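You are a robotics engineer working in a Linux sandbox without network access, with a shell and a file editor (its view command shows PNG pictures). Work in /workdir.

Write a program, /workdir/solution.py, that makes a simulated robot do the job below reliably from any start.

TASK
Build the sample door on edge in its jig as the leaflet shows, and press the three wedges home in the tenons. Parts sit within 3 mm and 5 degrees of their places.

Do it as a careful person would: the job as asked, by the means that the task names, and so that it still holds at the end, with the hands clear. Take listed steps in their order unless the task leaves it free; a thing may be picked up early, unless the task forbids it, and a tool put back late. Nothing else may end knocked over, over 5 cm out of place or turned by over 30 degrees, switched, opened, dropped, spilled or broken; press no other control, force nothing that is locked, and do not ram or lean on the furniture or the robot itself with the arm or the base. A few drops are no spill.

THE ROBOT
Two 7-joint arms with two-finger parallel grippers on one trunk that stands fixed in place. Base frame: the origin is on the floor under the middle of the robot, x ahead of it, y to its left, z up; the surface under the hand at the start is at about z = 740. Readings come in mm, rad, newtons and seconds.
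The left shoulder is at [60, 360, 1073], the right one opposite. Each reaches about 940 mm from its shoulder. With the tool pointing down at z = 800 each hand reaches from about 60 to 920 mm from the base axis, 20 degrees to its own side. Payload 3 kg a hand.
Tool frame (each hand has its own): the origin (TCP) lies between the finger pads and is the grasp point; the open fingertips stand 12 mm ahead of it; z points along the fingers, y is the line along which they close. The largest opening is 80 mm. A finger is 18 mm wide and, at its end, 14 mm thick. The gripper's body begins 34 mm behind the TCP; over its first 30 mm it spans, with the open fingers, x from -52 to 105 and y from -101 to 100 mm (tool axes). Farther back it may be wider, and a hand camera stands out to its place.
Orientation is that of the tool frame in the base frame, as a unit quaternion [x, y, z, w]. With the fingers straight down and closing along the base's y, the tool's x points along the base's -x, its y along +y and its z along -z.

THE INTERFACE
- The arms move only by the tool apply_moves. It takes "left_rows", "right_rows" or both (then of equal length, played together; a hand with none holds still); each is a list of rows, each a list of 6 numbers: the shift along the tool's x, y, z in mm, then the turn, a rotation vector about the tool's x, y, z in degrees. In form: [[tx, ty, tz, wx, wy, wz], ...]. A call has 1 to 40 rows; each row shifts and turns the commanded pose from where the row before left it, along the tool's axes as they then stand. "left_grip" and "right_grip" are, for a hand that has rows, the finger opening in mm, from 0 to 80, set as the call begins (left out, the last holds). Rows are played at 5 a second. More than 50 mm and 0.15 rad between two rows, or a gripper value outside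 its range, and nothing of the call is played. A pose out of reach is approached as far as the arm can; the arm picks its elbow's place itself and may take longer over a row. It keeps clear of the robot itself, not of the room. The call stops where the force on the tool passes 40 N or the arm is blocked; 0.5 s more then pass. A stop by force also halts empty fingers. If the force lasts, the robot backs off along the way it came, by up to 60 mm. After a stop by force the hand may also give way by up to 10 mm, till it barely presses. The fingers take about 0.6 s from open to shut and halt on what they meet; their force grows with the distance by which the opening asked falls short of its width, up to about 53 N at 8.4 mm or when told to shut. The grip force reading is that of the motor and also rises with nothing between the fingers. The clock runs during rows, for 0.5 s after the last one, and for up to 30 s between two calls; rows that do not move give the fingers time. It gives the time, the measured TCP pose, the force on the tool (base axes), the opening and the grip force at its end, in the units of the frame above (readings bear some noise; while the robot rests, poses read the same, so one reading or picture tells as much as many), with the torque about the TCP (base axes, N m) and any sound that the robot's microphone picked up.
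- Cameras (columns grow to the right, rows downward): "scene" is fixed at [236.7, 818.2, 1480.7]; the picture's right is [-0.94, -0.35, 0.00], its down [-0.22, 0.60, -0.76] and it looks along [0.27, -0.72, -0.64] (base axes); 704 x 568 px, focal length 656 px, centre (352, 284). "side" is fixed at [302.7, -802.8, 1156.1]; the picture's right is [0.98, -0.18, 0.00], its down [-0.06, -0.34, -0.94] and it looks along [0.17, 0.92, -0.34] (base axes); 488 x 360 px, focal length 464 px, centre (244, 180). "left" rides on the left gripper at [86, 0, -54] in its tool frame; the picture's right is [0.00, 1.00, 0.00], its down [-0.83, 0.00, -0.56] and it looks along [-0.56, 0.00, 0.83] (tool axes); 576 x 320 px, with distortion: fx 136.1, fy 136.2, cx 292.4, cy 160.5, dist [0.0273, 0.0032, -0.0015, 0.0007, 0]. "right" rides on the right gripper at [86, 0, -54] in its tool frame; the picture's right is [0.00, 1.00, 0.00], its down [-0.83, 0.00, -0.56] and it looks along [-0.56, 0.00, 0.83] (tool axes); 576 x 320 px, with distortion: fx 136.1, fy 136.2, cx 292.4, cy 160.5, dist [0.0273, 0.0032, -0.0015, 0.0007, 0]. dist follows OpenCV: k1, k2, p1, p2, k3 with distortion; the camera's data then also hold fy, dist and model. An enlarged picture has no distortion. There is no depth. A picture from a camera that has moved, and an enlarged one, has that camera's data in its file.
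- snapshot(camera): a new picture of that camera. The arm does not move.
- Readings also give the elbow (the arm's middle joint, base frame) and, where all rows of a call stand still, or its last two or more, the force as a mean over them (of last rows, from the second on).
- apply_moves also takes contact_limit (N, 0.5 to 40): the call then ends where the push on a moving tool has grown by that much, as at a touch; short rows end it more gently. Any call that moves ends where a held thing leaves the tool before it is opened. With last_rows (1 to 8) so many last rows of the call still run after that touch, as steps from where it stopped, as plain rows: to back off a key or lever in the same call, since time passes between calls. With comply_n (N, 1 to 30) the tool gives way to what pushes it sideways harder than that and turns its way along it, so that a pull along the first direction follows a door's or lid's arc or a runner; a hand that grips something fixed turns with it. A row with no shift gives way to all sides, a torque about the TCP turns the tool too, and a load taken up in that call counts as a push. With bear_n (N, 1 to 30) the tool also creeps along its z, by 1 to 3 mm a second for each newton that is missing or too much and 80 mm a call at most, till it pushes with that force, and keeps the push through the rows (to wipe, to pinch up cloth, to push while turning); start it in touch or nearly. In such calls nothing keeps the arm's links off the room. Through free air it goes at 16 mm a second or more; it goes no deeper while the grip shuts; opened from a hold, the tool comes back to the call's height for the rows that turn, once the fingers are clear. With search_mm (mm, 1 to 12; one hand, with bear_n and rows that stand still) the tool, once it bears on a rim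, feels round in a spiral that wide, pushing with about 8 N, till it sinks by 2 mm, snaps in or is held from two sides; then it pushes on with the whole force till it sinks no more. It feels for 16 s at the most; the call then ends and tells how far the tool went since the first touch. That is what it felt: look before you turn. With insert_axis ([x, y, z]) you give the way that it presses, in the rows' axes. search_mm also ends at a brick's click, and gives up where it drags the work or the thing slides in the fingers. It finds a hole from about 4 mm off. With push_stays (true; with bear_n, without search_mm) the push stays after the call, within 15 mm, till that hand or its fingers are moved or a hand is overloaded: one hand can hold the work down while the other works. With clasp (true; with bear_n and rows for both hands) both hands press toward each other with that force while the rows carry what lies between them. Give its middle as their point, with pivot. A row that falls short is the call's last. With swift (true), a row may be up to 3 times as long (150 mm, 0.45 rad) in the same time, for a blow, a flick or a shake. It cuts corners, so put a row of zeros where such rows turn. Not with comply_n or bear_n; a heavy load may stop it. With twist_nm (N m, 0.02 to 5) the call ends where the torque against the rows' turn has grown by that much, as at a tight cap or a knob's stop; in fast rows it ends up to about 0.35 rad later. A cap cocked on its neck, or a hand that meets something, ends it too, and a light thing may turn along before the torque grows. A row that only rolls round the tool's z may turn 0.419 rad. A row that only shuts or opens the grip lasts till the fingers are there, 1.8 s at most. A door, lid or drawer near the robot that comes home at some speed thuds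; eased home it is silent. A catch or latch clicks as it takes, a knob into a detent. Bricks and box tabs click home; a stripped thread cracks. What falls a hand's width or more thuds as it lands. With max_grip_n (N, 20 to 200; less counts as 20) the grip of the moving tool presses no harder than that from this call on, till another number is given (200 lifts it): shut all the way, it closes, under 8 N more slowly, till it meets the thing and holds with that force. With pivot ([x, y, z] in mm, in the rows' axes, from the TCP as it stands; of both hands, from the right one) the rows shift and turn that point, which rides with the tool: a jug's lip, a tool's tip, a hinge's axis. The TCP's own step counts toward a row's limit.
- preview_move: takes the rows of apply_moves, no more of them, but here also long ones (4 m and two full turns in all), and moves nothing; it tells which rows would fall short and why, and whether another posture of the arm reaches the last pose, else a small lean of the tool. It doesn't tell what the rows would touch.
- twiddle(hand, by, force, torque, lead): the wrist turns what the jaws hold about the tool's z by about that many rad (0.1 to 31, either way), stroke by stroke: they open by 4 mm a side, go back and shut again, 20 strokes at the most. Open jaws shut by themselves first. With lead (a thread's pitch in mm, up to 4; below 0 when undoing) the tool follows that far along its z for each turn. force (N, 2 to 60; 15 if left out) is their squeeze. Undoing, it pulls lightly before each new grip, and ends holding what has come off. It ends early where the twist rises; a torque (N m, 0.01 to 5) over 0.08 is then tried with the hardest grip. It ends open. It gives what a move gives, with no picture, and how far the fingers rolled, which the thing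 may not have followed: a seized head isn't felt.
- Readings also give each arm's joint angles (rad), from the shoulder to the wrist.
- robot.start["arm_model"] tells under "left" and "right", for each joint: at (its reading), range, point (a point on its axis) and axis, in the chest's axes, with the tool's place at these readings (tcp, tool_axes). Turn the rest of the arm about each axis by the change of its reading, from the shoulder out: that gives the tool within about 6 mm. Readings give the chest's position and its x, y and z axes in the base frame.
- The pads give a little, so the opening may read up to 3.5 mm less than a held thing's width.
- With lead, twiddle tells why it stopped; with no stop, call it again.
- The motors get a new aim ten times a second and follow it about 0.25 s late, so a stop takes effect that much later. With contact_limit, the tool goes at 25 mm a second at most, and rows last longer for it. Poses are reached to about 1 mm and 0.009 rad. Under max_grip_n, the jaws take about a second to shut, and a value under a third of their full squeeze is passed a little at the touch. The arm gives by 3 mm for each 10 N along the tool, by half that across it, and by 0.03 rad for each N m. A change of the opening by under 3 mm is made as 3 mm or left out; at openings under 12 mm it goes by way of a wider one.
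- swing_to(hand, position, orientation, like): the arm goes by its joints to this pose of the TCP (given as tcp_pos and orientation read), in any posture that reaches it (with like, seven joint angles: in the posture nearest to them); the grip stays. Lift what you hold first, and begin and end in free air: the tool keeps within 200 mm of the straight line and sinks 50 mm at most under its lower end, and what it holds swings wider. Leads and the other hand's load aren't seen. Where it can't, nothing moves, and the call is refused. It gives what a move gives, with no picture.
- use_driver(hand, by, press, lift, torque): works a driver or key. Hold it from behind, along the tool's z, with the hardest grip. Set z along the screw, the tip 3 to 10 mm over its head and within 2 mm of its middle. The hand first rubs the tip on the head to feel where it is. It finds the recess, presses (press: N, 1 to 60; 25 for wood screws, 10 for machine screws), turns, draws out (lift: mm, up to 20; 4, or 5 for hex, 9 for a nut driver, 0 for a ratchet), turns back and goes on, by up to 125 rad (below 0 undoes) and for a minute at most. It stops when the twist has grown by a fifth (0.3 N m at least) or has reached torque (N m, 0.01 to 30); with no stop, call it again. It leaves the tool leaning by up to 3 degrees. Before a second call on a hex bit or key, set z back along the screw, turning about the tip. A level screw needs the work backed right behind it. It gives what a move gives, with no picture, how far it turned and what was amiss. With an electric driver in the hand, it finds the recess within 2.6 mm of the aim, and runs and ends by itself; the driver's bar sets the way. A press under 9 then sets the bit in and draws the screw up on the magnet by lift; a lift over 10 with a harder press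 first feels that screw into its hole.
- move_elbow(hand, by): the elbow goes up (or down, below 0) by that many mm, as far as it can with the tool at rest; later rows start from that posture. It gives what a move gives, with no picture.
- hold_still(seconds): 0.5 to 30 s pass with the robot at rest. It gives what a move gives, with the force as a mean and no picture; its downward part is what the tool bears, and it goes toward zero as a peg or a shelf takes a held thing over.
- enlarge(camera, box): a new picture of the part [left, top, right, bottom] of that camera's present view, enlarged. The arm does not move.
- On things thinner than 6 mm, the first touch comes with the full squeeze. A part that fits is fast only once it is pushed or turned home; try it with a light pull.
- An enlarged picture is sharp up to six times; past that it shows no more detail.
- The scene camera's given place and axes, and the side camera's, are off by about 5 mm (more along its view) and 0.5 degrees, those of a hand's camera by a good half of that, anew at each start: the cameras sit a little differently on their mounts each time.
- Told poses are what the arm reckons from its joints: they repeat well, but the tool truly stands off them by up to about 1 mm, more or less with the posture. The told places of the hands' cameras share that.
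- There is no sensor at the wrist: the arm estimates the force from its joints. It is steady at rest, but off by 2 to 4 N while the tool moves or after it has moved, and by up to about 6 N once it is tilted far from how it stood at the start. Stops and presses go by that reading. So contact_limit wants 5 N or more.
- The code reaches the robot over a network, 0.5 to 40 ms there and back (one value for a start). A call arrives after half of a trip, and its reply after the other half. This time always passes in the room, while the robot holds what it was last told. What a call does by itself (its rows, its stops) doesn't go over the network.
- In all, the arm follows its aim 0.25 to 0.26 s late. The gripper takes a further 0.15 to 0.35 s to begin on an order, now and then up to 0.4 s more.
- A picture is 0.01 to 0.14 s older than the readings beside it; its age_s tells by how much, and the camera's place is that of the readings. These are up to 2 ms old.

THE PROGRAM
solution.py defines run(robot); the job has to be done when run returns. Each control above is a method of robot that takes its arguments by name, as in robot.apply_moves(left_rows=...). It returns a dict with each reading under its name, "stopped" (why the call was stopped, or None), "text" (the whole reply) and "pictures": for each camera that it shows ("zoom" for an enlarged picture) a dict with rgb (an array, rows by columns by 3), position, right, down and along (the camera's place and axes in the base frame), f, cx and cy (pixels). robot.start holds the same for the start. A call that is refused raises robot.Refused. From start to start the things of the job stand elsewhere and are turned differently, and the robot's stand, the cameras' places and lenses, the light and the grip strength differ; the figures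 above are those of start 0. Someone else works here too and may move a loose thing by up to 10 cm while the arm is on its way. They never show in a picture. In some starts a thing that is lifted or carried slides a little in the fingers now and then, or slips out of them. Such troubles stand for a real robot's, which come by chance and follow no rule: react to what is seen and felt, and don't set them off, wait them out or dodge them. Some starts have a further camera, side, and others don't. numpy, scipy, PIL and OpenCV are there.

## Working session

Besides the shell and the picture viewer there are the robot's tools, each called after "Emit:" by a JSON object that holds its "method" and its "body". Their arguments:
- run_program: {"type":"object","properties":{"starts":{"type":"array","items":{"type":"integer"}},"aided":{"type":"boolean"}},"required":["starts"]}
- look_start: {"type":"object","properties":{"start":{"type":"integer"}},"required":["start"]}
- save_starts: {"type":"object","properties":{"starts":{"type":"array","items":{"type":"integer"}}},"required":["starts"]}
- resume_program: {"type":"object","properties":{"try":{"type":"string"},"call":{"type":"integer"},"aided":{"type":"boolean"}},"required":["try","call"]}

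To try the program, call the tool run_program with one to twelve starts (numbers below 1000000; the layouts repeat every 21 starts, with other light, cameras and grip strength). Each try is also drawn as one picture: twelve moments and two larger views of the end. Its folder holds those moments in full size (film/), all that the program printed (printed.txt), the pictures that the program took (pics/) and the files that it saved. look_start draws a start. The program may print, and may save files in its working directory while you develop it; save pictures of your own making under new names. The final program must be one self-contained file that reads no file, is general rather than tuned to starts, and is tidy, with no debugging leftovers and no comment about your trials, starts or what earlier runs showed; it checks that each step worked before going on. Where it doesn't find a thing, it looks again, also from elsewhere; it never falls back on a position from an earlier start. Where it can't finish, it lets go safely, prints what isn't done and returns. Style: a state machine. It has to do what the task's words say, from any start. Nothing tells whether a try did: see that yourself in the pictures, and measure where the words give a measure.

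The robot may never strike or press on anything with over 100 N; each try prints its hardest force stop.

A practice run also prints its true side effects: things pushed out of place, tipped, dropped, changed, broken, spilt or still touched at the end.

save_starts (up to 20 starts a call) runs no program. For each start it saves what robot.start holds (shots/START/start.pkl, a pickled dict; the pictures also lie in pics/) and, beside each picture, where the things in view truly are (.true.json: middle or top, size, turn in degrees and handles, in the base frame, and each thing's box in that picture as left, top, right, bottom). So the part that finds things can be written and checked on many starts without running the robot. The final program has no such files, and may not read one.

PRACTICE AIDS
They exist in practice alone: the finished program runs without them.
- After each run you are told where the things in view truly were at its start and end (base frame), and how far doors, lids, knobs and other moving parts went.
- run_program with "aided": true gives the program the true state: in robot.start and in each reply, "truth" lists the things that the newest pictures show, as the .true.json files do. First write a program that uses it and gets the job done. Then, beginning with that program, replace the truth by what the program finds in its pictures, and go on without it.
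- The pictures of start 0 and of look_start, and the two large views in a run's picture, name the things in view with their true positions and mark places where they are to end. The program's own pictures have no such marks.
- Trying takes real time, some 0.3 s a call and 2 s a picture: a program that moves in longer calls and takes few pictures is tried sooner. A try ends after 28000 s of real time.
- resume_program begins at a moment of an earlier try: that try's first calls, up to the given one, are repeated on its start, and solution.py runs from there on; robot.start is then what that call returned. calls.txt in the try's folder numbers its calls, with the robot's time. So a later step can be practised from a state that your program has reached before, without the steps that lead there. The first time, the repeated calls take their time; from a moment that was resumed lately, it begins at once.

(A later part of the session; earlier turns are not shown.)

```bash
cd /workdir; ls -la data/sc31.pkl; cut -c1-230 runs/034_start31/log.txt | sed 's/  */ /g'; cut -c1-170 runs/034_start31/quiet.txt | sed 's/  */ /g' | head -20
```

```text
-rw-r--r-- 1 agent agent 65712092 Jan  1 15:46 data/sc31.pkl
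[325 568s r761 c2] confirm white board q 0.69 moved [3.1 0.6] #ov/001
[331 575s r771 c4] grip white board q 0.71 opening 8.2 change [ 0.12 -1.02 0.07 -0.53 -0.01 -0.02] #ov/002
[332 585s r782 c5] travel right left 10.5 1.2 joints [ 0.36 0.17 0.43 2.85 0.96 -0.32 0.72] planned [ 0.54 0.18 0.23 2.86 0.83 -0.3 0.85]
[333 588s r788 c5] > apply_moves stopped in row 11 (right hand): the force on the tool passed its limit at 74 N (the readings are from after the stop); the commanded pose is now the measured one |None
[333 588s r788 c5] the right hand was stopped on its way: stopped in row 11 (right hand): the force on the tool passed its limit at 74 N (the readings are from after the stop); the commanded pose is now the measured one
[336 595s r796 c5] confirm white board q -0.00 moved [0. 0.] #ov/003
[336 595s r796 c5] the white board is not where it was
[340 605s r804 c6] confirm wedge q 0.79 moved [1.6 0.2] #ov/004
[345 612s r812 c7] grip wedge q 0.73 opening 8.6 change [ 0.02 -0.41 -0.04 -0.09 -0.27 -0.03] #ov/005
[354 635s r832 c8] confirm wedge q -0.00 moved [0. 0.2] #ov/006
[354 635s r832 c8] the wedge is not where it was
[360 650s r845 c8] confirm wedge q 0.70 moved [1.7 0.1] #ov/007
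[365 657s r853 c10] grip wedge q 0.77 opening 7.8 change [-0.17 -0.34 -0.25 0.15 -0.39 0. ] #ov/008
323 travel right left 0.6 0.4 joints [ 0.41 0.69 -0.87 2.05 1.2 1.45 0.43] planned [-0.27 0.47 -0.12 2.09 0.87 1.13 0.58]
324 elbow right up 33 joints [ 0.01 0.51 -0.42 2.08 0.98 1.23 0.52] planned [-0.27 0.47 -0.12 2.09 0.87 1.13 0.58]
335 travel right left 0.3 0.3 joints [-0.2 0.42 -0.39 2.35 0.95 1.39 0.27] planned [-0.35 0.4 -0.24 2.35 0.91 1.35 0.3 ]
337 travel right left 1.0 0.2 joints [-0.14 -1.02 -0.16 2.72 -0.14 1.44 -0.21] planned [-0.17 -1.02 -0.14 2.72 -0.12 1.44 -0.22]
339 travel left left 0.3 0.2 joints [ 0.15 0.21 -0.07 2.54 0.02 0.39 -1.51] planned [ 0.04 0.21 0.03 2.54 -0.03 0.39 -1.48]
346 travel left left 0.5 0.5 joints [ 0.49 0.27 -0.33 2.51 0.14 0.64 0.57] planned [ 0.07 0.25 0.06 2.51 -0.04 0.63 0.71]
348 travel left left 1.6 0.3 joints [ 0.14 -1.09 -0.35 2.72 -0.31 1.49 0. ] planned [-0.17 -1.02 -0.14 2.72 -0.12 1.44 -0.22]
349 elbow left up 20 joints [-0.07 -1.04 -0.21 2.72 -0.18 1.45 -0.15] planned [-0.17 -1.02 -0.14 2.72 -0.12 1.44 -0.22]
353 travel right left 0.7 0.1 joints [ 0.7 1. 0.43 1.29 -0.31 0.7 -0.45] planned [ 0.75 0.98 0.35 1.29 -0.22 0.69 -0.49]
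356 travel right left 1.6 0.5 joints [-0.12 -1.03 -0.17 2.73 -0.15 1.44 -0.19] planned [-0.17 -1.02 -0.14 2.72 -0.12 1.44 -0.22]
359 travel left left 0.7 0.3 joints [ 0.26 0.12 -0.12 2.64 -0.57 0.48 -0.91] planned [ 0.09 0.12 0.04 2.64 -0.6 0.49 -0.9 ]
366 travel left left 1.8 0.4 joints [ 0.62 0.3 0.2 2.31 -0.23 0.88 0.47] planned [ 0.44 0.31 0.37 2.32 -0.29 0.89 0.51]
369 travel left left 2.0 0.5 joints [ 0.09 -1.08 -0.32 2.72 -0.28 1.48 -0.03] planned [-0.17 -1.02 -0.14 2.72 -0.12 1.44 -0.22]
371 travel right left 0.6 0.5 joints [ 0.03 -0.25 -0.08 2.75 -0.04 0.64 -0.01] planned [-0.02 -0.24 -0.02 2.74 -0.01 0.64 -0.04]
376 travel right left 0.6 0.4 joints [ 0.1 0.09 -0.23 2.35 0.04 0.71 -1.19] planned [-0.06 0.08 -0.06 2.35 0.01 0.7 -1.18]
381 travel right left 0.7 0.4 joints [ 0.16 0.07 -0.11 2.37 0.01 0.7 1.1 ] planned [ 0.03 0.08 0.03 2.36 -0. 0.7 1.1 ]
386 travel right left 1.6 0.4 joints [ 0.56 -0.17 0.26 2.67 -0.34 0.95 0.3 ] planned [ 0.42 -0.17 0.4 2.67 -0.31 0.95 0.28]
392 travel right left 0.6 0.4 joints [ 0.21 0.13 -0.23 2.39 0.59 1.1 0.02] planned [-0.02 0.12 0. 2.4 0.57 1.09 0.04]
397 travel right left 0.4 0.3 joints [ 0.67 0.05 0.27 2.42 -0.41 0.99 -1.52] planned [ 0.49 0.06 0.45 2.42 -0.43 1. -1.51]
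402 travel right left 0.7 0.3 joints [ 0.23 0.14 -0.22 2.27 0.05 0.73 -0.73] planned [ 0. 0.14 0. 2.27 -0. 0.73 -0.69]
```

View /workdir/runs/034_start31/film.png

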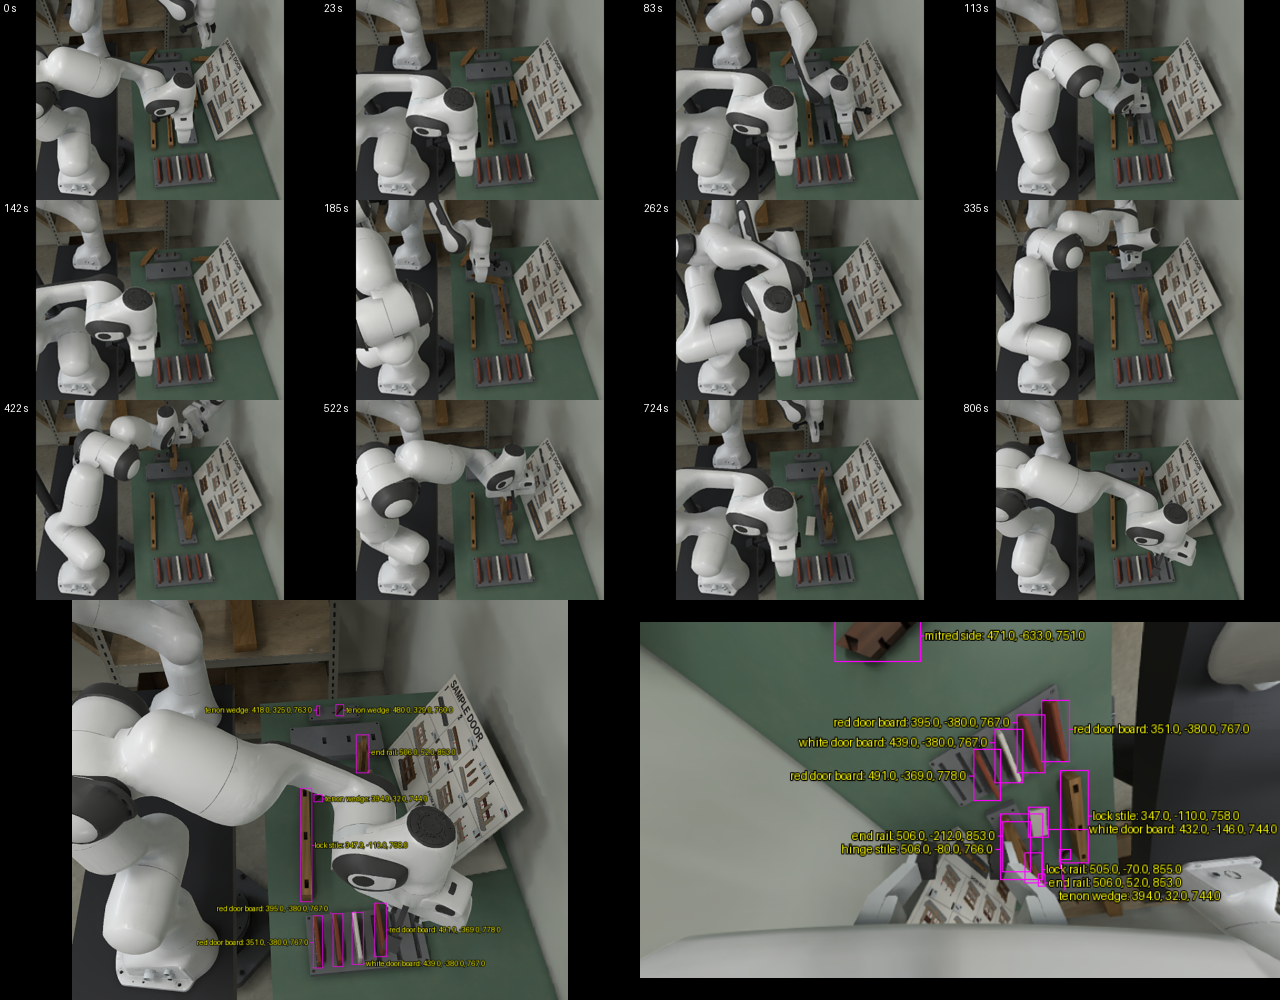

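```bash
cd /workdir && wc -l src/* && cat src/00_head* src/10_geometry* src/20_models*
```

```text
    18 src/00_head.py
   267 src/10_geometry.py
   109 src/20_models.py
   249 src/30_vision.py
   166 src/40_arm.py
   363 src/50_finding.py
    91 src/55_grasps.py
   251 src/60_cell.py
   400 src/70_hands.py
   235 src/80_door.py
   301 src/90_job.py
  2450 total
"""Build the sample door on edge in its jig and press the three wedges home.

The parts are known solids.  They are found by carving a voxel volume out of hand-camera
pictures and are then placed exactly by fitting their edges.  A state machine follows the
leaflet: hinge stile, three rails, red, white and red boards, lock stile, wedges.

Units are mm and rad unless a name says degrees.  Poses are 4 x 4 matrices; a twist is a
shift followed by a rotation vector.
"""
import functools
import itertools

import cv2
import numpy as np
from scipy import ndimage
from scipy.spatial import ConvexHull
from scipy.spatial.transform import Rotation


# ---------------------------------------------------------------- poses and solids

X, Y, Z = np.eye(3)


def first(pair):
    return pair[0]


def unit(v):
    v = np.asarray(v, float)
    return v / np.maximum(np.linalg.norm(v, axis=-1, keepdims=True), 1e-12)


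def frame(axes=None, place=(0, 0, 0)):
    pose = np.eye(4)
    if axes is not None:
        pose[:3, :3] = axes
    pose[:3, 3] = place
    return pose


def shift(x=0.0, y=0.0, z=0.0):
    return frame(None, (x, y, z))


def rotation(vector):
    return cv2.Rodrigues(np.array(vector, float))[0]


def rotation_vector(axes):
    return Rotation.from_matrix(axes).as_rotvec()


def turn(axis, degrees):
    return frame(rotation(np.asarray(axis) * np.radians(degrees)))


def inverse(pose):
    return np.linalg.inv(pose)


def moved(pose, points):
    return np.asarray(points, float) @ pose[:3, :3].T + pose[:3, 3]


def offset(poses, vectors):
    """The pose, or stack of poses, shifted by these vectors."""
    poses = np.array(poses, float)
    poses[..., :3, 3] += vectors
    return poses


def raised(poses, height):
    return offset(poses, np.multiply.outer(height, Z))


def from_twist(twist):
    return frame(rotation(twist[3:]), twist[:3])


def to_twist(pose):
    return np.r_[pose[:3, 3], rotation_vector(pose[:3, :3])]


def adjoint(pose):
    """Maps a small twist in the pose's own axes to one about the base's origin."""
    out = np.zeros((6, 6))
    out[:3, :3] = out[3:, 3:] = pose[:3, :3]
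    out[:3, 3:] = np.cross(pose[:3, 3], pose[:3, :3].T).T
    return out


def apart(a, b):
    """Distance in mm and angle in degrees between two poses."""
    cosine = (np.trace(a[:3, :3].T @ b[:3, :3]) - 1) / 2
    return np.linalg.norm(a[:3, 3] - b[:3, 3]), np.degrees(np.arccos(np.clip(cosine, -1, 1)))


def between(a, b, step, degrees, count=1):
    """Poses along the straight way from a (left out) to b, at least count of them."""
    distance, angle = apart(a, b)
    count = int(max(count, np.ceil(distance / step), np.ceil(angle / degrees)))
    spin = rotation_vector(a[:3, :3].T @ b[:3, :3])
    return [frame(a[:3, :3] @ rotation(spin * t), a[:3, 3] + (b[:3, 3] - a[:3, 3]) * t)
            for t in np.arange(1, count + 1) / count]


def block(x0, x1, y0, y1, z0, z1):
    return np.array(list(itertools.product((x0, x1), (y0, y1), (z0, z1))), float)


def loft(*levels):
    """Corners of stacked rectangles, each given as z, x0, x1, half its depth in y."""
    return np.array([(x, y, z) for z, x0, x1, half in levels
                     for x in (x0, x1) for y in (-half, half)], float)


def mirrored(pieces, axis):
    flip = np.where(np.arange(3) == axis, -1, 1)
    return list(pieces) + [piece * flip for piece in pieces]


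def as_box(corners, pose=None):
    """A box as one row: middle, half sizes, axes."""
    pose = np.eye(4) if pose is None else pose
    low, high = corners.min(0), corners.max(0)
    return np.r_[moved(pose, (low + high) / 2), (high - low) / 2, pose[:3, :3].ravel()]


def moved_boxes(pose, boxes):
    """The boxes as seen from outside the pose; for a stack of poses, a stack of such sets."""
    axes, place = pose[..., None, :3, :3], pose[..., None, :3, 3]
    middles = (axes @ boxes[..., :3, None])[..., 0] + place
    turned = (axes @ boxes[..., 6:].reshape(*boxes.shape[:-1], 3, 3)).reshape(*middles.shape[:-1], 9)
    return np.concatenate([middles, np.broadcast_to(boxes[..., 3:6], middles.shape), turned], -1)


def grown(boxes, margin):
    return boxes + np.r_[np.zeros(3), np.full(3, margin), np.zeros(9)]


def rod_box(a, b, radius):
    """A box round the line from a to b; for rows of points, rows of boxes."""
    along = unit(b - a)
    side = unit(np.cross(along, np.where(np.abs(along[..., 2:]) < 0.9, Z, X)))
    halves = np.linalg.norm(b - a, axis=-1, keepdims=True) / 2 * Z + (radius, radius, 0)
    axes = np.stack([side, np.cross(along, side), along], -1).reshape(*along.shape[:-1], 9)
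    return np.concatenate([(a + b) / 2, halves, axes], -1)


def box_gaps(ours, theirs, far=60.0):
    """Lower bounds of the gaps between two sets of boxes, up to far; below 0 they overlap."""
    gaps = np.full((len(ours), len(theirs)), far)
    axes_a, axes_b = ours[:, 6:].reshape(-1, 3, 3), theirs[:, 6:].reshape(-1, 3, 3)
    reach_a = np.einsum("nij,nj->ni", np.abs(axes_a), ours[:, 3:6])
    reach_b = np.einsum("nij,nj->ni", np.abs(axes_b), theirs[:, 3:6])
    near = True
    for k in range(3):
        near = near & (np.abs(theirs[:, k] - ours[:, k, None]) < reach_a[:, k, None] + (reach_b[:, k] + far))
    i, j = np.nonzero(near)
    if len(i):
        back = axes_a[i].transpose(0, 2, 1)
        rel, t = back @ axes_b[j], (back @ (theirs[j, :3] - ours[i, :3])[..., None])[..., 0]
        mag, a, b = np.abs(rel), ours[i, 3:6], theirs[j, 3:6]
        face_a = np.abs(t) - a - (mag @ b[..., None])[..., 0]
        face_b = np.abs((t[:, None] @ rel)[:, 0]) - b - (a[:, None] @ mag)[:, 0]
        u, v = [1, 2, 0], [2, 0, 1]
        edge = (np.abs(t[:, v, None] * rel[:, u] - t[:, u, None] * rel[:, v])
                - a[:, u, None] * mag[:, v] - a[:, v, None] * mag[:, u]
                - b[:, None, u] * mag[:, :, v] - b[:, None, v] * mag[:, :, u])
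        length = np.sqrt(np.maximum(1 - rel ** 2, 1e-9))
        edge = np.where(length > 0.05, edge / length, -1e9).reshape(-1, 9)
        gaps[i, j] = np.minimum(far, functools.reduce(np.maximum, [*face_a.T, *face_b.T, *edge.T]))
    return gaps


def least_gaps(sets, obstacles, far=60.0):
    """For each set in a stack of sets of boxes, its least gap to the obstacles."""
    parts = np.array_split(sets, 1 + sets[..., 0].size // 3000)
    gaps = [box_gaps(part.reshape(-1, 15), obstacles, far).min(1, initial=far) for part in parts]
    return np.concatenate(gaps).reshape(sets.shape[:2]).min(1, initial=far)


def rays_into_boxes(origin, rays, boxes):
    """How far each ray goes until it enters one of the boxes."""
    if not len(boxes):
        return np.full(len(rays), np.inf)
    axes = boxes[:, 6:].reshape(-1, 3, 3)
    start = np.einsum("ki,kij->jk", origin - boxes[:, :3], axes)
    enter, leave = -np.inf, np.inf
    for j in range(3):
        rate = axes[:, :, j] @ rays.T
        rate = 1 / np.where(np.abs(rate) < 1e-9, 1e-9, rate)
        middle, spread = -start[j, :, None] * rate, boxes[:, 3 + j, None] * np.abs(rate)
        enter, leave = np.maximum(enter, middle - spread), np.minimum(leave, middle + spread)
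    return np.where((enter < leave) & (enter > 0), enter, np.inf).min(0)


class Shape:
    """A solid made of convex pieces, with points along its edges and boxes round it."""

    def __init__(self, pieces, colour, boxes=None, lines=(), spacing=5.0):
        self.pieces, self.colour, self.point_weight = pieces, colour, min(spacing / 5, 1)
        corners = np.vstack(pieces)
        self.low, self.high = corners.min(0), corners.max(0)
        self.length_axis = np.eye(3)[(self.high - self.low).argmax()]
        self.corners = block(*np.column_stack([self.low, self.high]).ravel())
        self.boxes = np.array([as_box(corners)] if boxes is None else boxes)
        faces, segments = zip(*map(self.faces_and_edges, pieces))
        most = max(map(len, faces))
        self.planes = np.array([np.vstack([f] + [f[:1]] * (most - len(f))) for f in faces])
        points, tangents = self.along_edges(sum(segments, []), spacing)
        keep = self.on_crease(points, tangents)
        self.points, self.tangents = points[keep], tangents[keep]
        if len(lines):
            points, tangents = self.along_edges(np.asarray(lines, float), spacing)
            self.points = np.vstack([self.points, points])
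            self.tangents = np.vstack([self.tangents, tangents])
        half_turns = [np.eye(4)] + [turn(axis, 180) for axis in (Z, X, Y)]
        self.symmetries = [pose for pose in half_turns if np.abs(self.outside(moved(pose, self.points))).max() < 0.1]
        self.flips = []
        for pose in half_turns:
            if not any(np.allclose(pose, flip @ same) for flip in self.flips for same in self.symmetries):
                self.flips.append(pose)

    def outline(self):
        """The same solid without its colour, which is hard to tell in the shade of a hand."""
        return Shape(self.pieces, None, self.boxes, spacing=max(2, (self.high - self.low).max() / 60))

    @staticmethod
    def faces_and_edges(corners):
        hull = ConvexHull(corners)
        edges = [corners[sorted(set(hull.simplices[i]) & set(hull.simplices[j]))]
                 for i, near in enumerate(hull.neighbors) for j in near
                 if i < j and hull.equations[i, :3] @ hull.equations[j, :3] < 0.999]
        return np.unique(hull.equations.round(6), axis=0), edges

    @staticmethod
    def along_edges(segments, spacing):
        points, tangents = [], []
        for a, b in segments:
            length = np.linalg.norm(b - a)
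            if length > 2.5:
                count = int(max(length / spacing, min(length / 2, 8), 1))
                points.append(a + np.outer((np.arange(count) + 0.5) / count, b - a))
                tangents.append(np.tile((b - a) / length, (count, 1)))
        points, tangents = np.vstack(points), np.vstack(tangents)
        once = np.sort(np.unique(points.round(1), axis=0, return_index=True)[1])
        return points[once], tangents[once]

    def on_crease(self, points, tangents):
        """True where the solid does not simply lie on one side of the point, or all round it."""
        u = unit(np.cross(tangents, (0.31, 0.57, 0.76)))
        v = np.cross(tangents, u)
        count = sum(self.outside(points + 0.2 * (np.cos(a) * u + np.sin(a) * v)) < 0
                    for a in np.arange(24) * np.pi / 12)
        return (np.abs(count - 12) > 1) & (count < 23)

    def lattice(self, margin):
        """Points that fill the shape's boxes, grown by the margin."""
        pitch = 9 if (self.high - self.low).max() > 60 else 2.5
        return np.array([box[:3] + point for box in self.boxes for point in itertools.product(
            *(np.linspace(-half, half, 2 + int(half / pitch)) for half in box[3:6] + margin))])

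    def core(self):
        """Points well inside the solid."""
        points = self.lattice(-2.5)
        return points[self.outside(points) < -0.9]

    def outside(self, points):
        """Roughly how far the points lie outside the solid; below 0 they are inside."""
        return (self.planes[..., :3] @ points.T + self.planes[..., 3:]).max(1).min(0)

    def cast(self, origin, rays):
        """How far each ray goes until it enters the solid."""
        rate = (self.planes[..., :3] @ rays.T).astype(np.float32)
        height = (self.planes[..., :3] @ origin + self.planes[..., 3]).astype(np.float32)
        rate[rate == 0] = 1e-9
        way = -height[..., None] / rate
        enter = np.where(rate < 0, way, 0).max(1)
        leave = np.where(rate > 0, way, np.inf).min(1)
        return np.where(enter < leave, enter, np.inf).min(0)


# ---------------------------------------------------------------- the kit, the bench and the hand
# A part's x runs along the door, its y through the door and its z upward, as it sits when built.

PITCH, SLOT, GROOVE = 132.0, 4.9, 6.0       # between rails; half width and depth of the grooves
JIG_FLOOR, STILE_HALF = 8.0, 18.0
RAIL_HALF, SHOULDER_LOW, SHOULDER_HIGH, FORK_DEPTH = 88.5, -69.5, 50.5, 18.0
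BOARD_HALF, WEDGE_HALF = 21.7, 19.0


def family(name):
    return name.split()[-1]


def jig_shape():
    walls = mirrored(mirrored([block(45, 180, 11.5, 40, JIG_FLOOR, 26)], 1)
                     + [block(160.7, 180, -11.5, 11.5, JIG_FLOOR, 26)], 0)
    pieces = [block(-180, 180, -40, 40, 0, JIG_FLOOR)] + walls
    return Shape(pieces, "grey", [as_box(piece) for piece in pieces], spacing=7)


def stand_shape(half_x, half_y, height, slots=()):
    rims = [[(x + a * 5, b * 11.6, height), (x + c * 5, d * 11.6, height)] for x in slots
            for a, b, c, d in ((-1, -1, 1, -1), (1, -1, 1, 1), (1, 1, -1, 1), (-1, 1, -1, -1))]
    return Shape([block(-half_x, half_x, -half_y, half_y, 0, height)], "grey", lines=rims, spacing=7)


def stile_shape(through):
    """The hinge stile is grooved on top; the lock stile underneath, and its mortises go through."""
    low, high = (GROOVE - 18, 18) if through else (-18, 18 - GROOVE)
    core = [block(11.5, PITCH - 11.5, -SLOT, SLOT, low, high),
            block(PITCH + 11.5, 144.4, -SLOT, SLOT, low, high), block(144.4, 160, -SLOT, SLOT, -18, 18)]
    floor = [] if through else [block(-160, 160, -SLOT, SLOT, -18, -3)]
    cheeks = mirrored([block(-160, 160, SLOT, 11, -18, 18)], 1)
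    return Shape(cheeks + mirrored(core, 0) + floor, "wood", spacing=7)


def rail_shape(both_grooves):
    """An end rail is grooved on its +x side, the lock rail on both sides."""
    root = RAIL_HALF - FORK_DEPTH
    pieces = mirrored([block(-18, 18, SLOT, 11, SHOULDER_LOW, SHOULDER_HIGH)], 1) + [
        block(-18 + GROOVE * both_grooves, 18 - GROOVE, -SLOT, SLOT, SHOULDER_LOW, SHOULDER_HIGH),
        loft((SHOULDER_LOW, -11, 11, 4.5), (-85.5, -11, 11, 4.5), (-RAIL_HALF, -9.2, 9.2, 4.5)),
        block(-11, 11, -4.5, 4.5, SHOULDER_HIGH, root)]
    pieces += mirrored([loft((root, 2.2, 11, 4.5), (84.6, 4.2, 11, 4.5), (RAIL_HALF, 4.75, 9, 4.5))], 0)
    boxes = [as_box(block(-18, 18, -11, 11, SHOULDER_LOW, SHOULDER_HIGH)),
             as_box(block(-11, 11, -4.5, 4.5, -RAIL_HALF, RAIL_HALF))]
    return Shape(pieces, "wood", boxes)


def board_shape(colour):
    """A box with all its edges bevelled."""
    core = block(-51.2, 51.2, -2.3, 2.3, 2.2 - BOARD_HALF, BOARD_HALF - 2.2)
    return Shape([np.vstack([core + 2.2 * np.sign(core) * axis for axis in (X, Y, Z)])], colour)


def wedge_shape():
    return Shape([loft((-WEDGE_HALF, -2.2, 2.2, 3.6), (-17.7, -2.5, 2.5, 4.3), (17.4, -6.85, 6.85, 4.3),
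                       (WEDGE_HALF, -6.25, 6.25, 3.8))], "brown", spacing=3)


def leaflet_shape():
    """The leaning sheet and its prop; the origin is the middle of its foot, x leads away from the reader."""
    run, rise, depth, half = 151.0, 265.0, 193.0, 210.0
    sheet = np.array([(x + dx, y, z) for x, z in ((0, 0), (run, rise)) for dx in (0, 1) for y in (-half, half)])
    lean = turn(Y, np.degrees(np.arctan2(run, rise)))
    boxes = [as_box(block(0, 12, -half, half, 0, np.hypot(run, rise)), lean),
             as_box(block(20, depth, -half, half, 0, 4)),
             as_box(block(run - 60, depth - 25, -half, half, 0, 110)),
             as_box(block(run - 20, run + 35, -half, half, 110, 220))]
    return Shape([sheet], "white", boxes, spacing=10)


SHAPES = {"hinge stile": stile_shape(False), "lock stile": stile_shape(True),
          "end rail": rail_shape(False), "lock rail": rail_shape(True),
          "red board": board_shape("red"), "white board": board_shape("white"),
          "wedge": wedge_shape(),
          "jig": jig_shape(), "rail stand": stand_shape(130, 58, 24, (-35, 35, 105)),
          "wedge stand": stand_shape(75, 25, 16), "board rack": stand_shape(131, 68, 16),
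          "leaflet": leaflet_shape()}

# The fixtures are screwed to the bench.  Its frame lies under the jig's middle, x across the jig.
BENCH_HEIGHT = 740.0
FIXTURES = {"jig": turn(Z, 90), "rail stand": shift(-45, 290), "wedge stand": shift(-40, 405),
            "board rack": shift(-45, -300)}
BENCH_TOP = block(-255, 345, -1500, 480, -40, 0)
SURROUNDINGS = np.array([as_box(BENCH_TOP), as_box(block(375, 500, -1500, 1500, -700, 1500)),
                         as_box(block(-255, 345, -1500, -530, 0, 35)),
                         as_box(block(110, 345, -1500, -640, 0, 280)),
                         as_box(block(-255, 500, 720, 1500, -700, 1500))])
WORK_AREA = block(-345, 375, -530, 560, 0, 0)
RACK_SLOTS = [shift(44 * i - 110, 0, 5 + BOARD_HALF) @ turn(Z, 90) for i in range(6)]
WEDGE_SLOTS = [shift(48 * i - 48, 0, 4 + WEDGE_HALF) @ turn(Z, 90) for i in range(3)]

# The hand in its tool frame: body, flange, wrist, side box, camera and the camera's stalk.
HAND_BODY = np.array([as_box(block(-21, 21, -103, 103, -110, -34)), as_box(block(-33, 33, -33, 33, -110, -91)),
                      as_box(block(-46, 46, -103, 103, -155, -109)), as_box(block(-50, 50, -50, 50, -295, -155)),
                      as_box(block(-54, -27, -17, 17, -85, -45)),
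                      as_box(block(-13.5, 13.5, -14, 14, -14, 13), shift(92.5, 0, -66) @ turn(Y, -34)),
                      rod_box(np.array([85.0, 0, -72]), np.array([25.0, 0, -99]), 7)])
FINGERS = np.array([as_box(piece) for piece in mirrored(
    [block(-9.3, 9.3, 0, 14.7, -6, 12), block(-10, 10, 7, 20, -16, -6), block(-11, 11, 10, 26.5, -34, -16)], 1)])


def hand_boxes(opening):
    """Boxes round the hand at that opening; for several openings, a stack of such sets."""
    boxes = np.tile(np.vstack([FINGERS, HAND_BODY]), (*np.shape(opening), 1, 1))
    boxes[..., :len(FINGERS), 1] += np.multiply.outer(opening, np.sign(FINGERS[:, 1]) / 2)
    return boxes
```

```bash
cd /workdir && cat src/90_job*
```

```text
# ---------------------------------------------------------------- the job as a state machine

class Job(Fitter):
    """Each state is a method that returns the name of the next state."""

    PATIENCE, STAMINA = 12, 70      # troubles and states allowed for one part

    def __init__(self, robot):
        super().__init__(robot)
        self.state, self.calibrated = "start", False
        self.arm, self.task = self.arms[0], None    # the arm at work and its plan
        self.open = []                              # the seats it works for; none while it clears the way
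        self.targets, self.stuck = [], []           # the parts to be taken next, and those that need more room
        self.passes = 0                             # detours since the held part was taken up

    def run(self):
        reached, troubles, states = 0, 0, 0
        while self.state != "finish":
            note(f"== {self.state}", job=self)
            try:
                self.state = getattr(self, self.state)()
            except Exception as trouble:
                print(f"Trouble in state {self.state}: {trouble}")
                note(f"TROUBLE {trouble}", trouble=trouble)
                self.state, troubles = "recover", troubles + 1
            states += 1
            if len(self.built()) > reached:
                reached, troubles, states = len(self.built()), 0, 0
            if troubles >= self.PATIENCE or states >= self.STAMINA:
                self.state = "finish"
        self.finish()

    def start(self):
        views = self.first_look() + self.survey(STATIONS[0])
        self.calibrate(views)
        self.calibrated = True
        self.take_stock(views)
        return "choose"

    def search(self):
        views = self.survey(STATIONS[0])
        fit(views, self.things[:len(FIXTURES)], station_priors(views), self.things, (4.0, 1.2))
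        leaflet, (pose, match) = self.thing("leaflet"), find_leaflet(views, self.bench)
        note(f"leaflet {match:.2f} moved {np.round(apart(pose, leaflet.pose), 1)}")
        if match > 0.65 and apart(pose, leaflet.pose)[0] > 12:
            leaflet.pose = pose
        self.take_stock(views)
        return "choose"

    def take_stock(self, views):
        """Find all parts anew; if some are missing, once more with pictures from other places."""
        if not self.find_parts(views):
            self.find_parts(views + self.survey(STATIONS[1]))

    def find_parts(self, views):
        tried = [thing for thing in self.things if thing.attempts]
        self.things = [thing for thing in self.things if not thing.loose]
        for seat in self.seats:
            if seat.thing and self.inspect(views, seat)[0] is False:
                self.things.remove(seat.thing)
                seat.fill(None)
        missing = [seat.name for seat in self.seats if not seat.thing]
        for stand, slots, names in (("board rack", RACK_SLOTS, ("red board", "white board")),
                                    ("wedge stand", WEDGE_SLOTS, ("wedge",))):
            for thing in in_slots(views, [self.thing(stand).pose @ slot for slot in slots], names, self.things):
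                if thing.name in missing:
                    missing.remove(thing.name)
                    self.add_loose(thing, tried)
        hulls = {}
        for kinds in (("hinge stile", "lock stile"), ("lock rail", "end rail"), ("red board",), ("white board",), ("wedge",)):
            colour = SHAPES[kinds[0]].colour
            while names := [name for name in kinds if name in missing]:
                if colour not in hulls:
                    hulls[colour] = Hull(views, colour, moved(self.bench, WORK_AREA), self.things)
                thing, value = pick_out(hulls[colour], kinds if "end rail" in kinds else names, self.things)
                note(f"found {thing and thing.name} {value:.2f} {thing and thing.pose[:3, 3]} {thing and thing.pose[2, :3]}")
                if value < 0.35:
                    break
                missing.remove(thing.name if thing.name in names else names[0])
                self.add_loose(thing, tried)
                hulls[colour].explain([thing], [thing])
        note(f"missing {missing}")
        return not missing

    def add_loose(self, thing, earlier):
        thing.loose = True
        self.things.append(thing)
        for other in earlier:
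            if apart(other.pose, thing.pose)[0] < 15:
                thing.attempts = other.attempts

    def finished_door(self):
        return [as_box(block(-165, 165, -18, 18, 0, TENON_TOP + 10), self.jig)]

    def in_the_way(self, thing):
        """True if the thing hinders the building, or the door would hinder taking it."""
        zone = np.array([as_box(block(-175, 175, -30, 30, 0, 300), self.jig),
                         as_box(block(-200, 200, -125, 125, 52, 300), self.jig)])
        if box_gaps(thing.boxes(), zone).min() < 0:
            return True
        if self.built() or thing.shape.colour != "wood":
            return False
        everything = self.things
        self.things = [other for other in everything if not other.loose or other.shape.colour != "wood"]
        pick = self.plan_pick(thing, None, self.finished_door())
        self.things = everything
        return pick is None or pick.cost > 2.7

    def choose(self):
        self.task = next((seat for seat in self.seats if seat.thing and not seat.settled), None)
        if self.task:
            return "check"
        step = next((step for step in self.steps if not all(seat.thing for seat in step)), None)
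        if step is None:
            return "finish"
        seats = [seat for seat in step if not seat.thing]
        wanted = [thing for thing in self.loose() if any(seat.takes(thing) for seat in seats)]
        if not wanted:
            raise Lost(f"no {seats[0].name} is found")
        hindering = [thing for thing in self.loose() if thing not in wanted and self.in_the_way(thing)]
        self.targets, self.open, self.stuck = hindering or wanted, [] if hindering else seats, []
        note(f"step {seats[0].name} hindering {[(thing.name, thing.pose[:2, 3].round()) for thing in hindering]}")
        self.task = self.best_pick(self.bare(self.targets), EASY, None if hindering else self.onward_costs(seats))
        return "fetch" if self.task else "make_room"

    def loose(self):
        return [thing for thing in self.things if thing.loose]

    def bare(self, things):
        return [thing for thing in things if not self.covered(thing, self.loose())]

    def best_pick(self, things, limit, onward=None):
        picks = [pick for pick in (self.plan_pick(thing, onward) for thing in things) if pick and pick.cost <= limit]
        return min(picks, key=lambda pick: pick.cost + len(pick.thing.attempts), default=None)

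    def make_room(self):
        """No target is easy to take: clear away what lies on or beside one, slide it, or take it as it is."""
        self.stuck = list(self.targets)
        for thing in self.stuck:
            self.stuck += [other for other in self.loose() if other not in self.stuck and self.covered(thing, [other])]
        bare, boxes = self.bare(self.stuck), np.vstack([thing.boxes() for thing in self.stuck])
        gaps = {thing: box_gaps(thing.boxes(), boxes, 110).min() for thing in self.bare(self.loose())
                if thing not in self.stuck and thing.shape.colour == "wood"}
        beside = sorted((thing for thing in gaps if gaps[thing] < 100), key=gaps.get)
        ways = (("fetch", [thing for thing in bare if thing not in self.targets], EASY),
                ("fetch", [thing for thing in beside if gaps[thing] < 20], EASY), ("slide", bare, EASY),
                ("fetch", beside, EASY), ("slide", bare, 2 * EASY), ("fetch", bare, np.inf),
                ("fetch", self.stuck, np.inf), ("slide", bare + beside, np.inf))
        for state, things, limit in ways:
            for thing in things:
                self.task = self.plan_drag(thing, limit) if state == "slide" else self.best_pick([thing], limit)
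                if self.task:
                    self.open = self.open if thing in self.targets else []
                    return state
        raise Trouble(f"the {self.targets[0].name} cannot be grasped")

    def onward_costs(self, seats):
        """A function that prices what follows a grasp: fitting the part at once, or passing it on first."""
        name = seats[0].name
        fitting = {arm: self.seat_grasps(arm, name, seats) for arm in self.arms}

        def onward(arm, grasps):
            costs = np.full(len(grasps.holds), 6.0)
            theirs, their_costs = fitting[self.other(arm)]
            for i in np.argsort(their_costs)[:4]:
                room = self.beside(theirs.holds[i], theirs.widths[i], grasps)
                costs = np.minimum(costs, np.where(room > 6, 2.0 + their_costs[i], np.inf))
            if family(name) == "rail":
                return costs
            return np.min([costs] + [self.seat_costs(arm, seat, grasps.holds, grasps.widths)[0] for seat in seats], axis=0)

        return onward

    def slide(self):
        self.drag(*self.task)
        return "choose"

    def fetch(self):
        self.arm, self.passes = self.task.arm, 0
        note(f"fetch {self.task.thing.name} at {self.task.thing.pose[:3, 3]} {self.arm.name} cost {self.task.cost:.1f} grasp {self.task.grasp.poses[:3, 3]} z {(self.task.thing.pose @ self.task.grasp.poses)[:3, 2]} width {self.task.grasp.widths} opening {self.task.opening}")
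        if not self.take_up(self.task):
            return "choose"
        return "deliver" if self.open else "put_aside"

    def put_aside(self):
        tool = self.plan_parking(self.arm, self.finished_door(), self.stuck)
        if tool is None:
            raise Trouble(f"there is no place for the {self.arm.held.name}")
        thing = self.arm.held
        self.set_down(self.arm, tool)
        return "choose" if self.passes == 0 and np.abs(thing.pose[2, :3]).max() > 0.995 else "search"

    def deliver(self):
        """Fit the held part at once if the hold allows it, else pass it to the other hand."""
        arm, thing = self.arm, self.arm.held
        if not thing.sure:
            self.identify(arm)
        seats, hold = [seat for seat in self.open if seat.takes(thing)], inverse(arm.grip)
        if not seats or self.passes > 4:
            return "put_aside"
        costs = [self.seat_costs(arm, seat, hold[None], np.array([arm.opening]))[0][0] for seat in seats]
        theirs, their_costs = self.seat_grasps(self.other(arm), thing.name, seats)
        their_costs += np.where(self.beside(hold, arm.opening, theirs) > 5, 0, np.inf)
        ours, our_costs = self.seat_grasps(arm, thing.name, seats)
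        options = [min(costs), 2 + their_costs.min(initial=np.inf), 4 + our_costs.min(initial=np.inf)]
        note(f"deliver {thing.name} {arm.name} options {np.round(options, 1)}")
        if not np.isfinite(options).any():
            return "put_aside"
        if np.argmin(options) == 0:
            self.task = seats[np.argmin(costs)]
            return "fit_in"
        if np.argmin(options) == 2:
            best, theirs = ours[our_costs.argmin()], grasps_of(thing.name)
            room = np.minimum(self.beside(hold, arm.opening, theirs), self.beside(best.holds, best.widths, theirs))
            their_costs = np.where(room > 3, theirs.costs + (25 - room) / 10, np.inf)
            if not np.isfinite(their_costs).any():
                return "put_aside"
        self.passes += 1
        self.pass_on(arm, theirs, their_costs)
        self.arm = next(each for each in self.arms if each.held)
        return "deliver"

    def fit_in(self):
        seat, thing = self.task, self.arm.held
        try:
            if self.insert(self.arm, seat):
                return "check"
        except Lost:
            if not self.arm.held and apart(thing.pose, seat.pose(self.jig))[0] < seat.depth + 30:
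                self.enter(seat, thing)
            raise
        self.passes += 1
        return "deliver"

    def check(self):
        """Look whether the newest part sits in its place, and the others still do."""
        seat, there = self.task, None
        seat.checks += 1
        for arm in (self.arm, self.other(self.arm)):
            if there is None:
                views = self.view_door(arm, seat)
                there, pose = self.inspect(views, seat)
        gone = [other.name for other in self.seats if other.thing and other is not seat
                and self.inspect(views, other)[0] is False] + [seat.name] * (there is False)
        if gone and seat.checks < 3:
            raise Lost(f"the {gone[0]} does not sit in its place")
        rise = seat.rise(self.jig, pose)
        if (rise > 2.5 or seat.name == "wedge" and not seat.snapped) and seat.checks < 4:
            self.task = seat, pose
            return "press"
        seat.settled = True
        if rise > 4.5 and family(seat.name) != "board":
            seat.thing.pose, seat.thing.loose = pose, True
            seat.fill(None)
        elif len(self.built()) == 1:
            seat.thing.pose = pose
        return "choose"

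    def press(self):
        self.press_down(*self.task)
        return "choose"

    def get_clear(self, arm):
        if arm.gaps(arm.tool, self.obstacles(arm), None, arm.load())[0] < 15:
            self.lift(arm, 50)

    def recover(self):
        """Carry on with a part that is still in a hand; else take stock again."""
        holder = next((arm for arm in self.arms if arm.held), None)
        self.passes += 2
        if holder and self.passes > 9:
            self.lower(holder, 300)
        for arm in sorted(self.arms, key=lambda arm: arm is holder):
            self.get_clear(arm)
        if not (holder and holder.held):
            return "search" if self.calibrated else "start"
        self.arm = holder
        if self.passes < 7:
            self.measure_grip(holder)
        return "deliver" if self.open and self.passes < 5 else "put_aside"

    def empty_hand(self, arm):
        if arm.held:
            tool = self.plan_parking(arm)
            if tool is not None:
                self.try_travel(arm, raised(tool, 45))
            self.lower(arm, 300)

    def finish(self):
        for action, arm in itertools.product((self.get_clear, self.empty_hand, self.park), self.arms):
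            try:
                action(arm)
            except (Trouble, self.robot.Refused) as trouble:
                print(f"Trouble at the end: {trouble}")
        undone = [seat.name for seat in self.seats if not seat.settled]
        print("Not done: " + ", ".join(undone) if undone else "The door is built and wedged.")


def run(robot):
    Job(robot).run()
```

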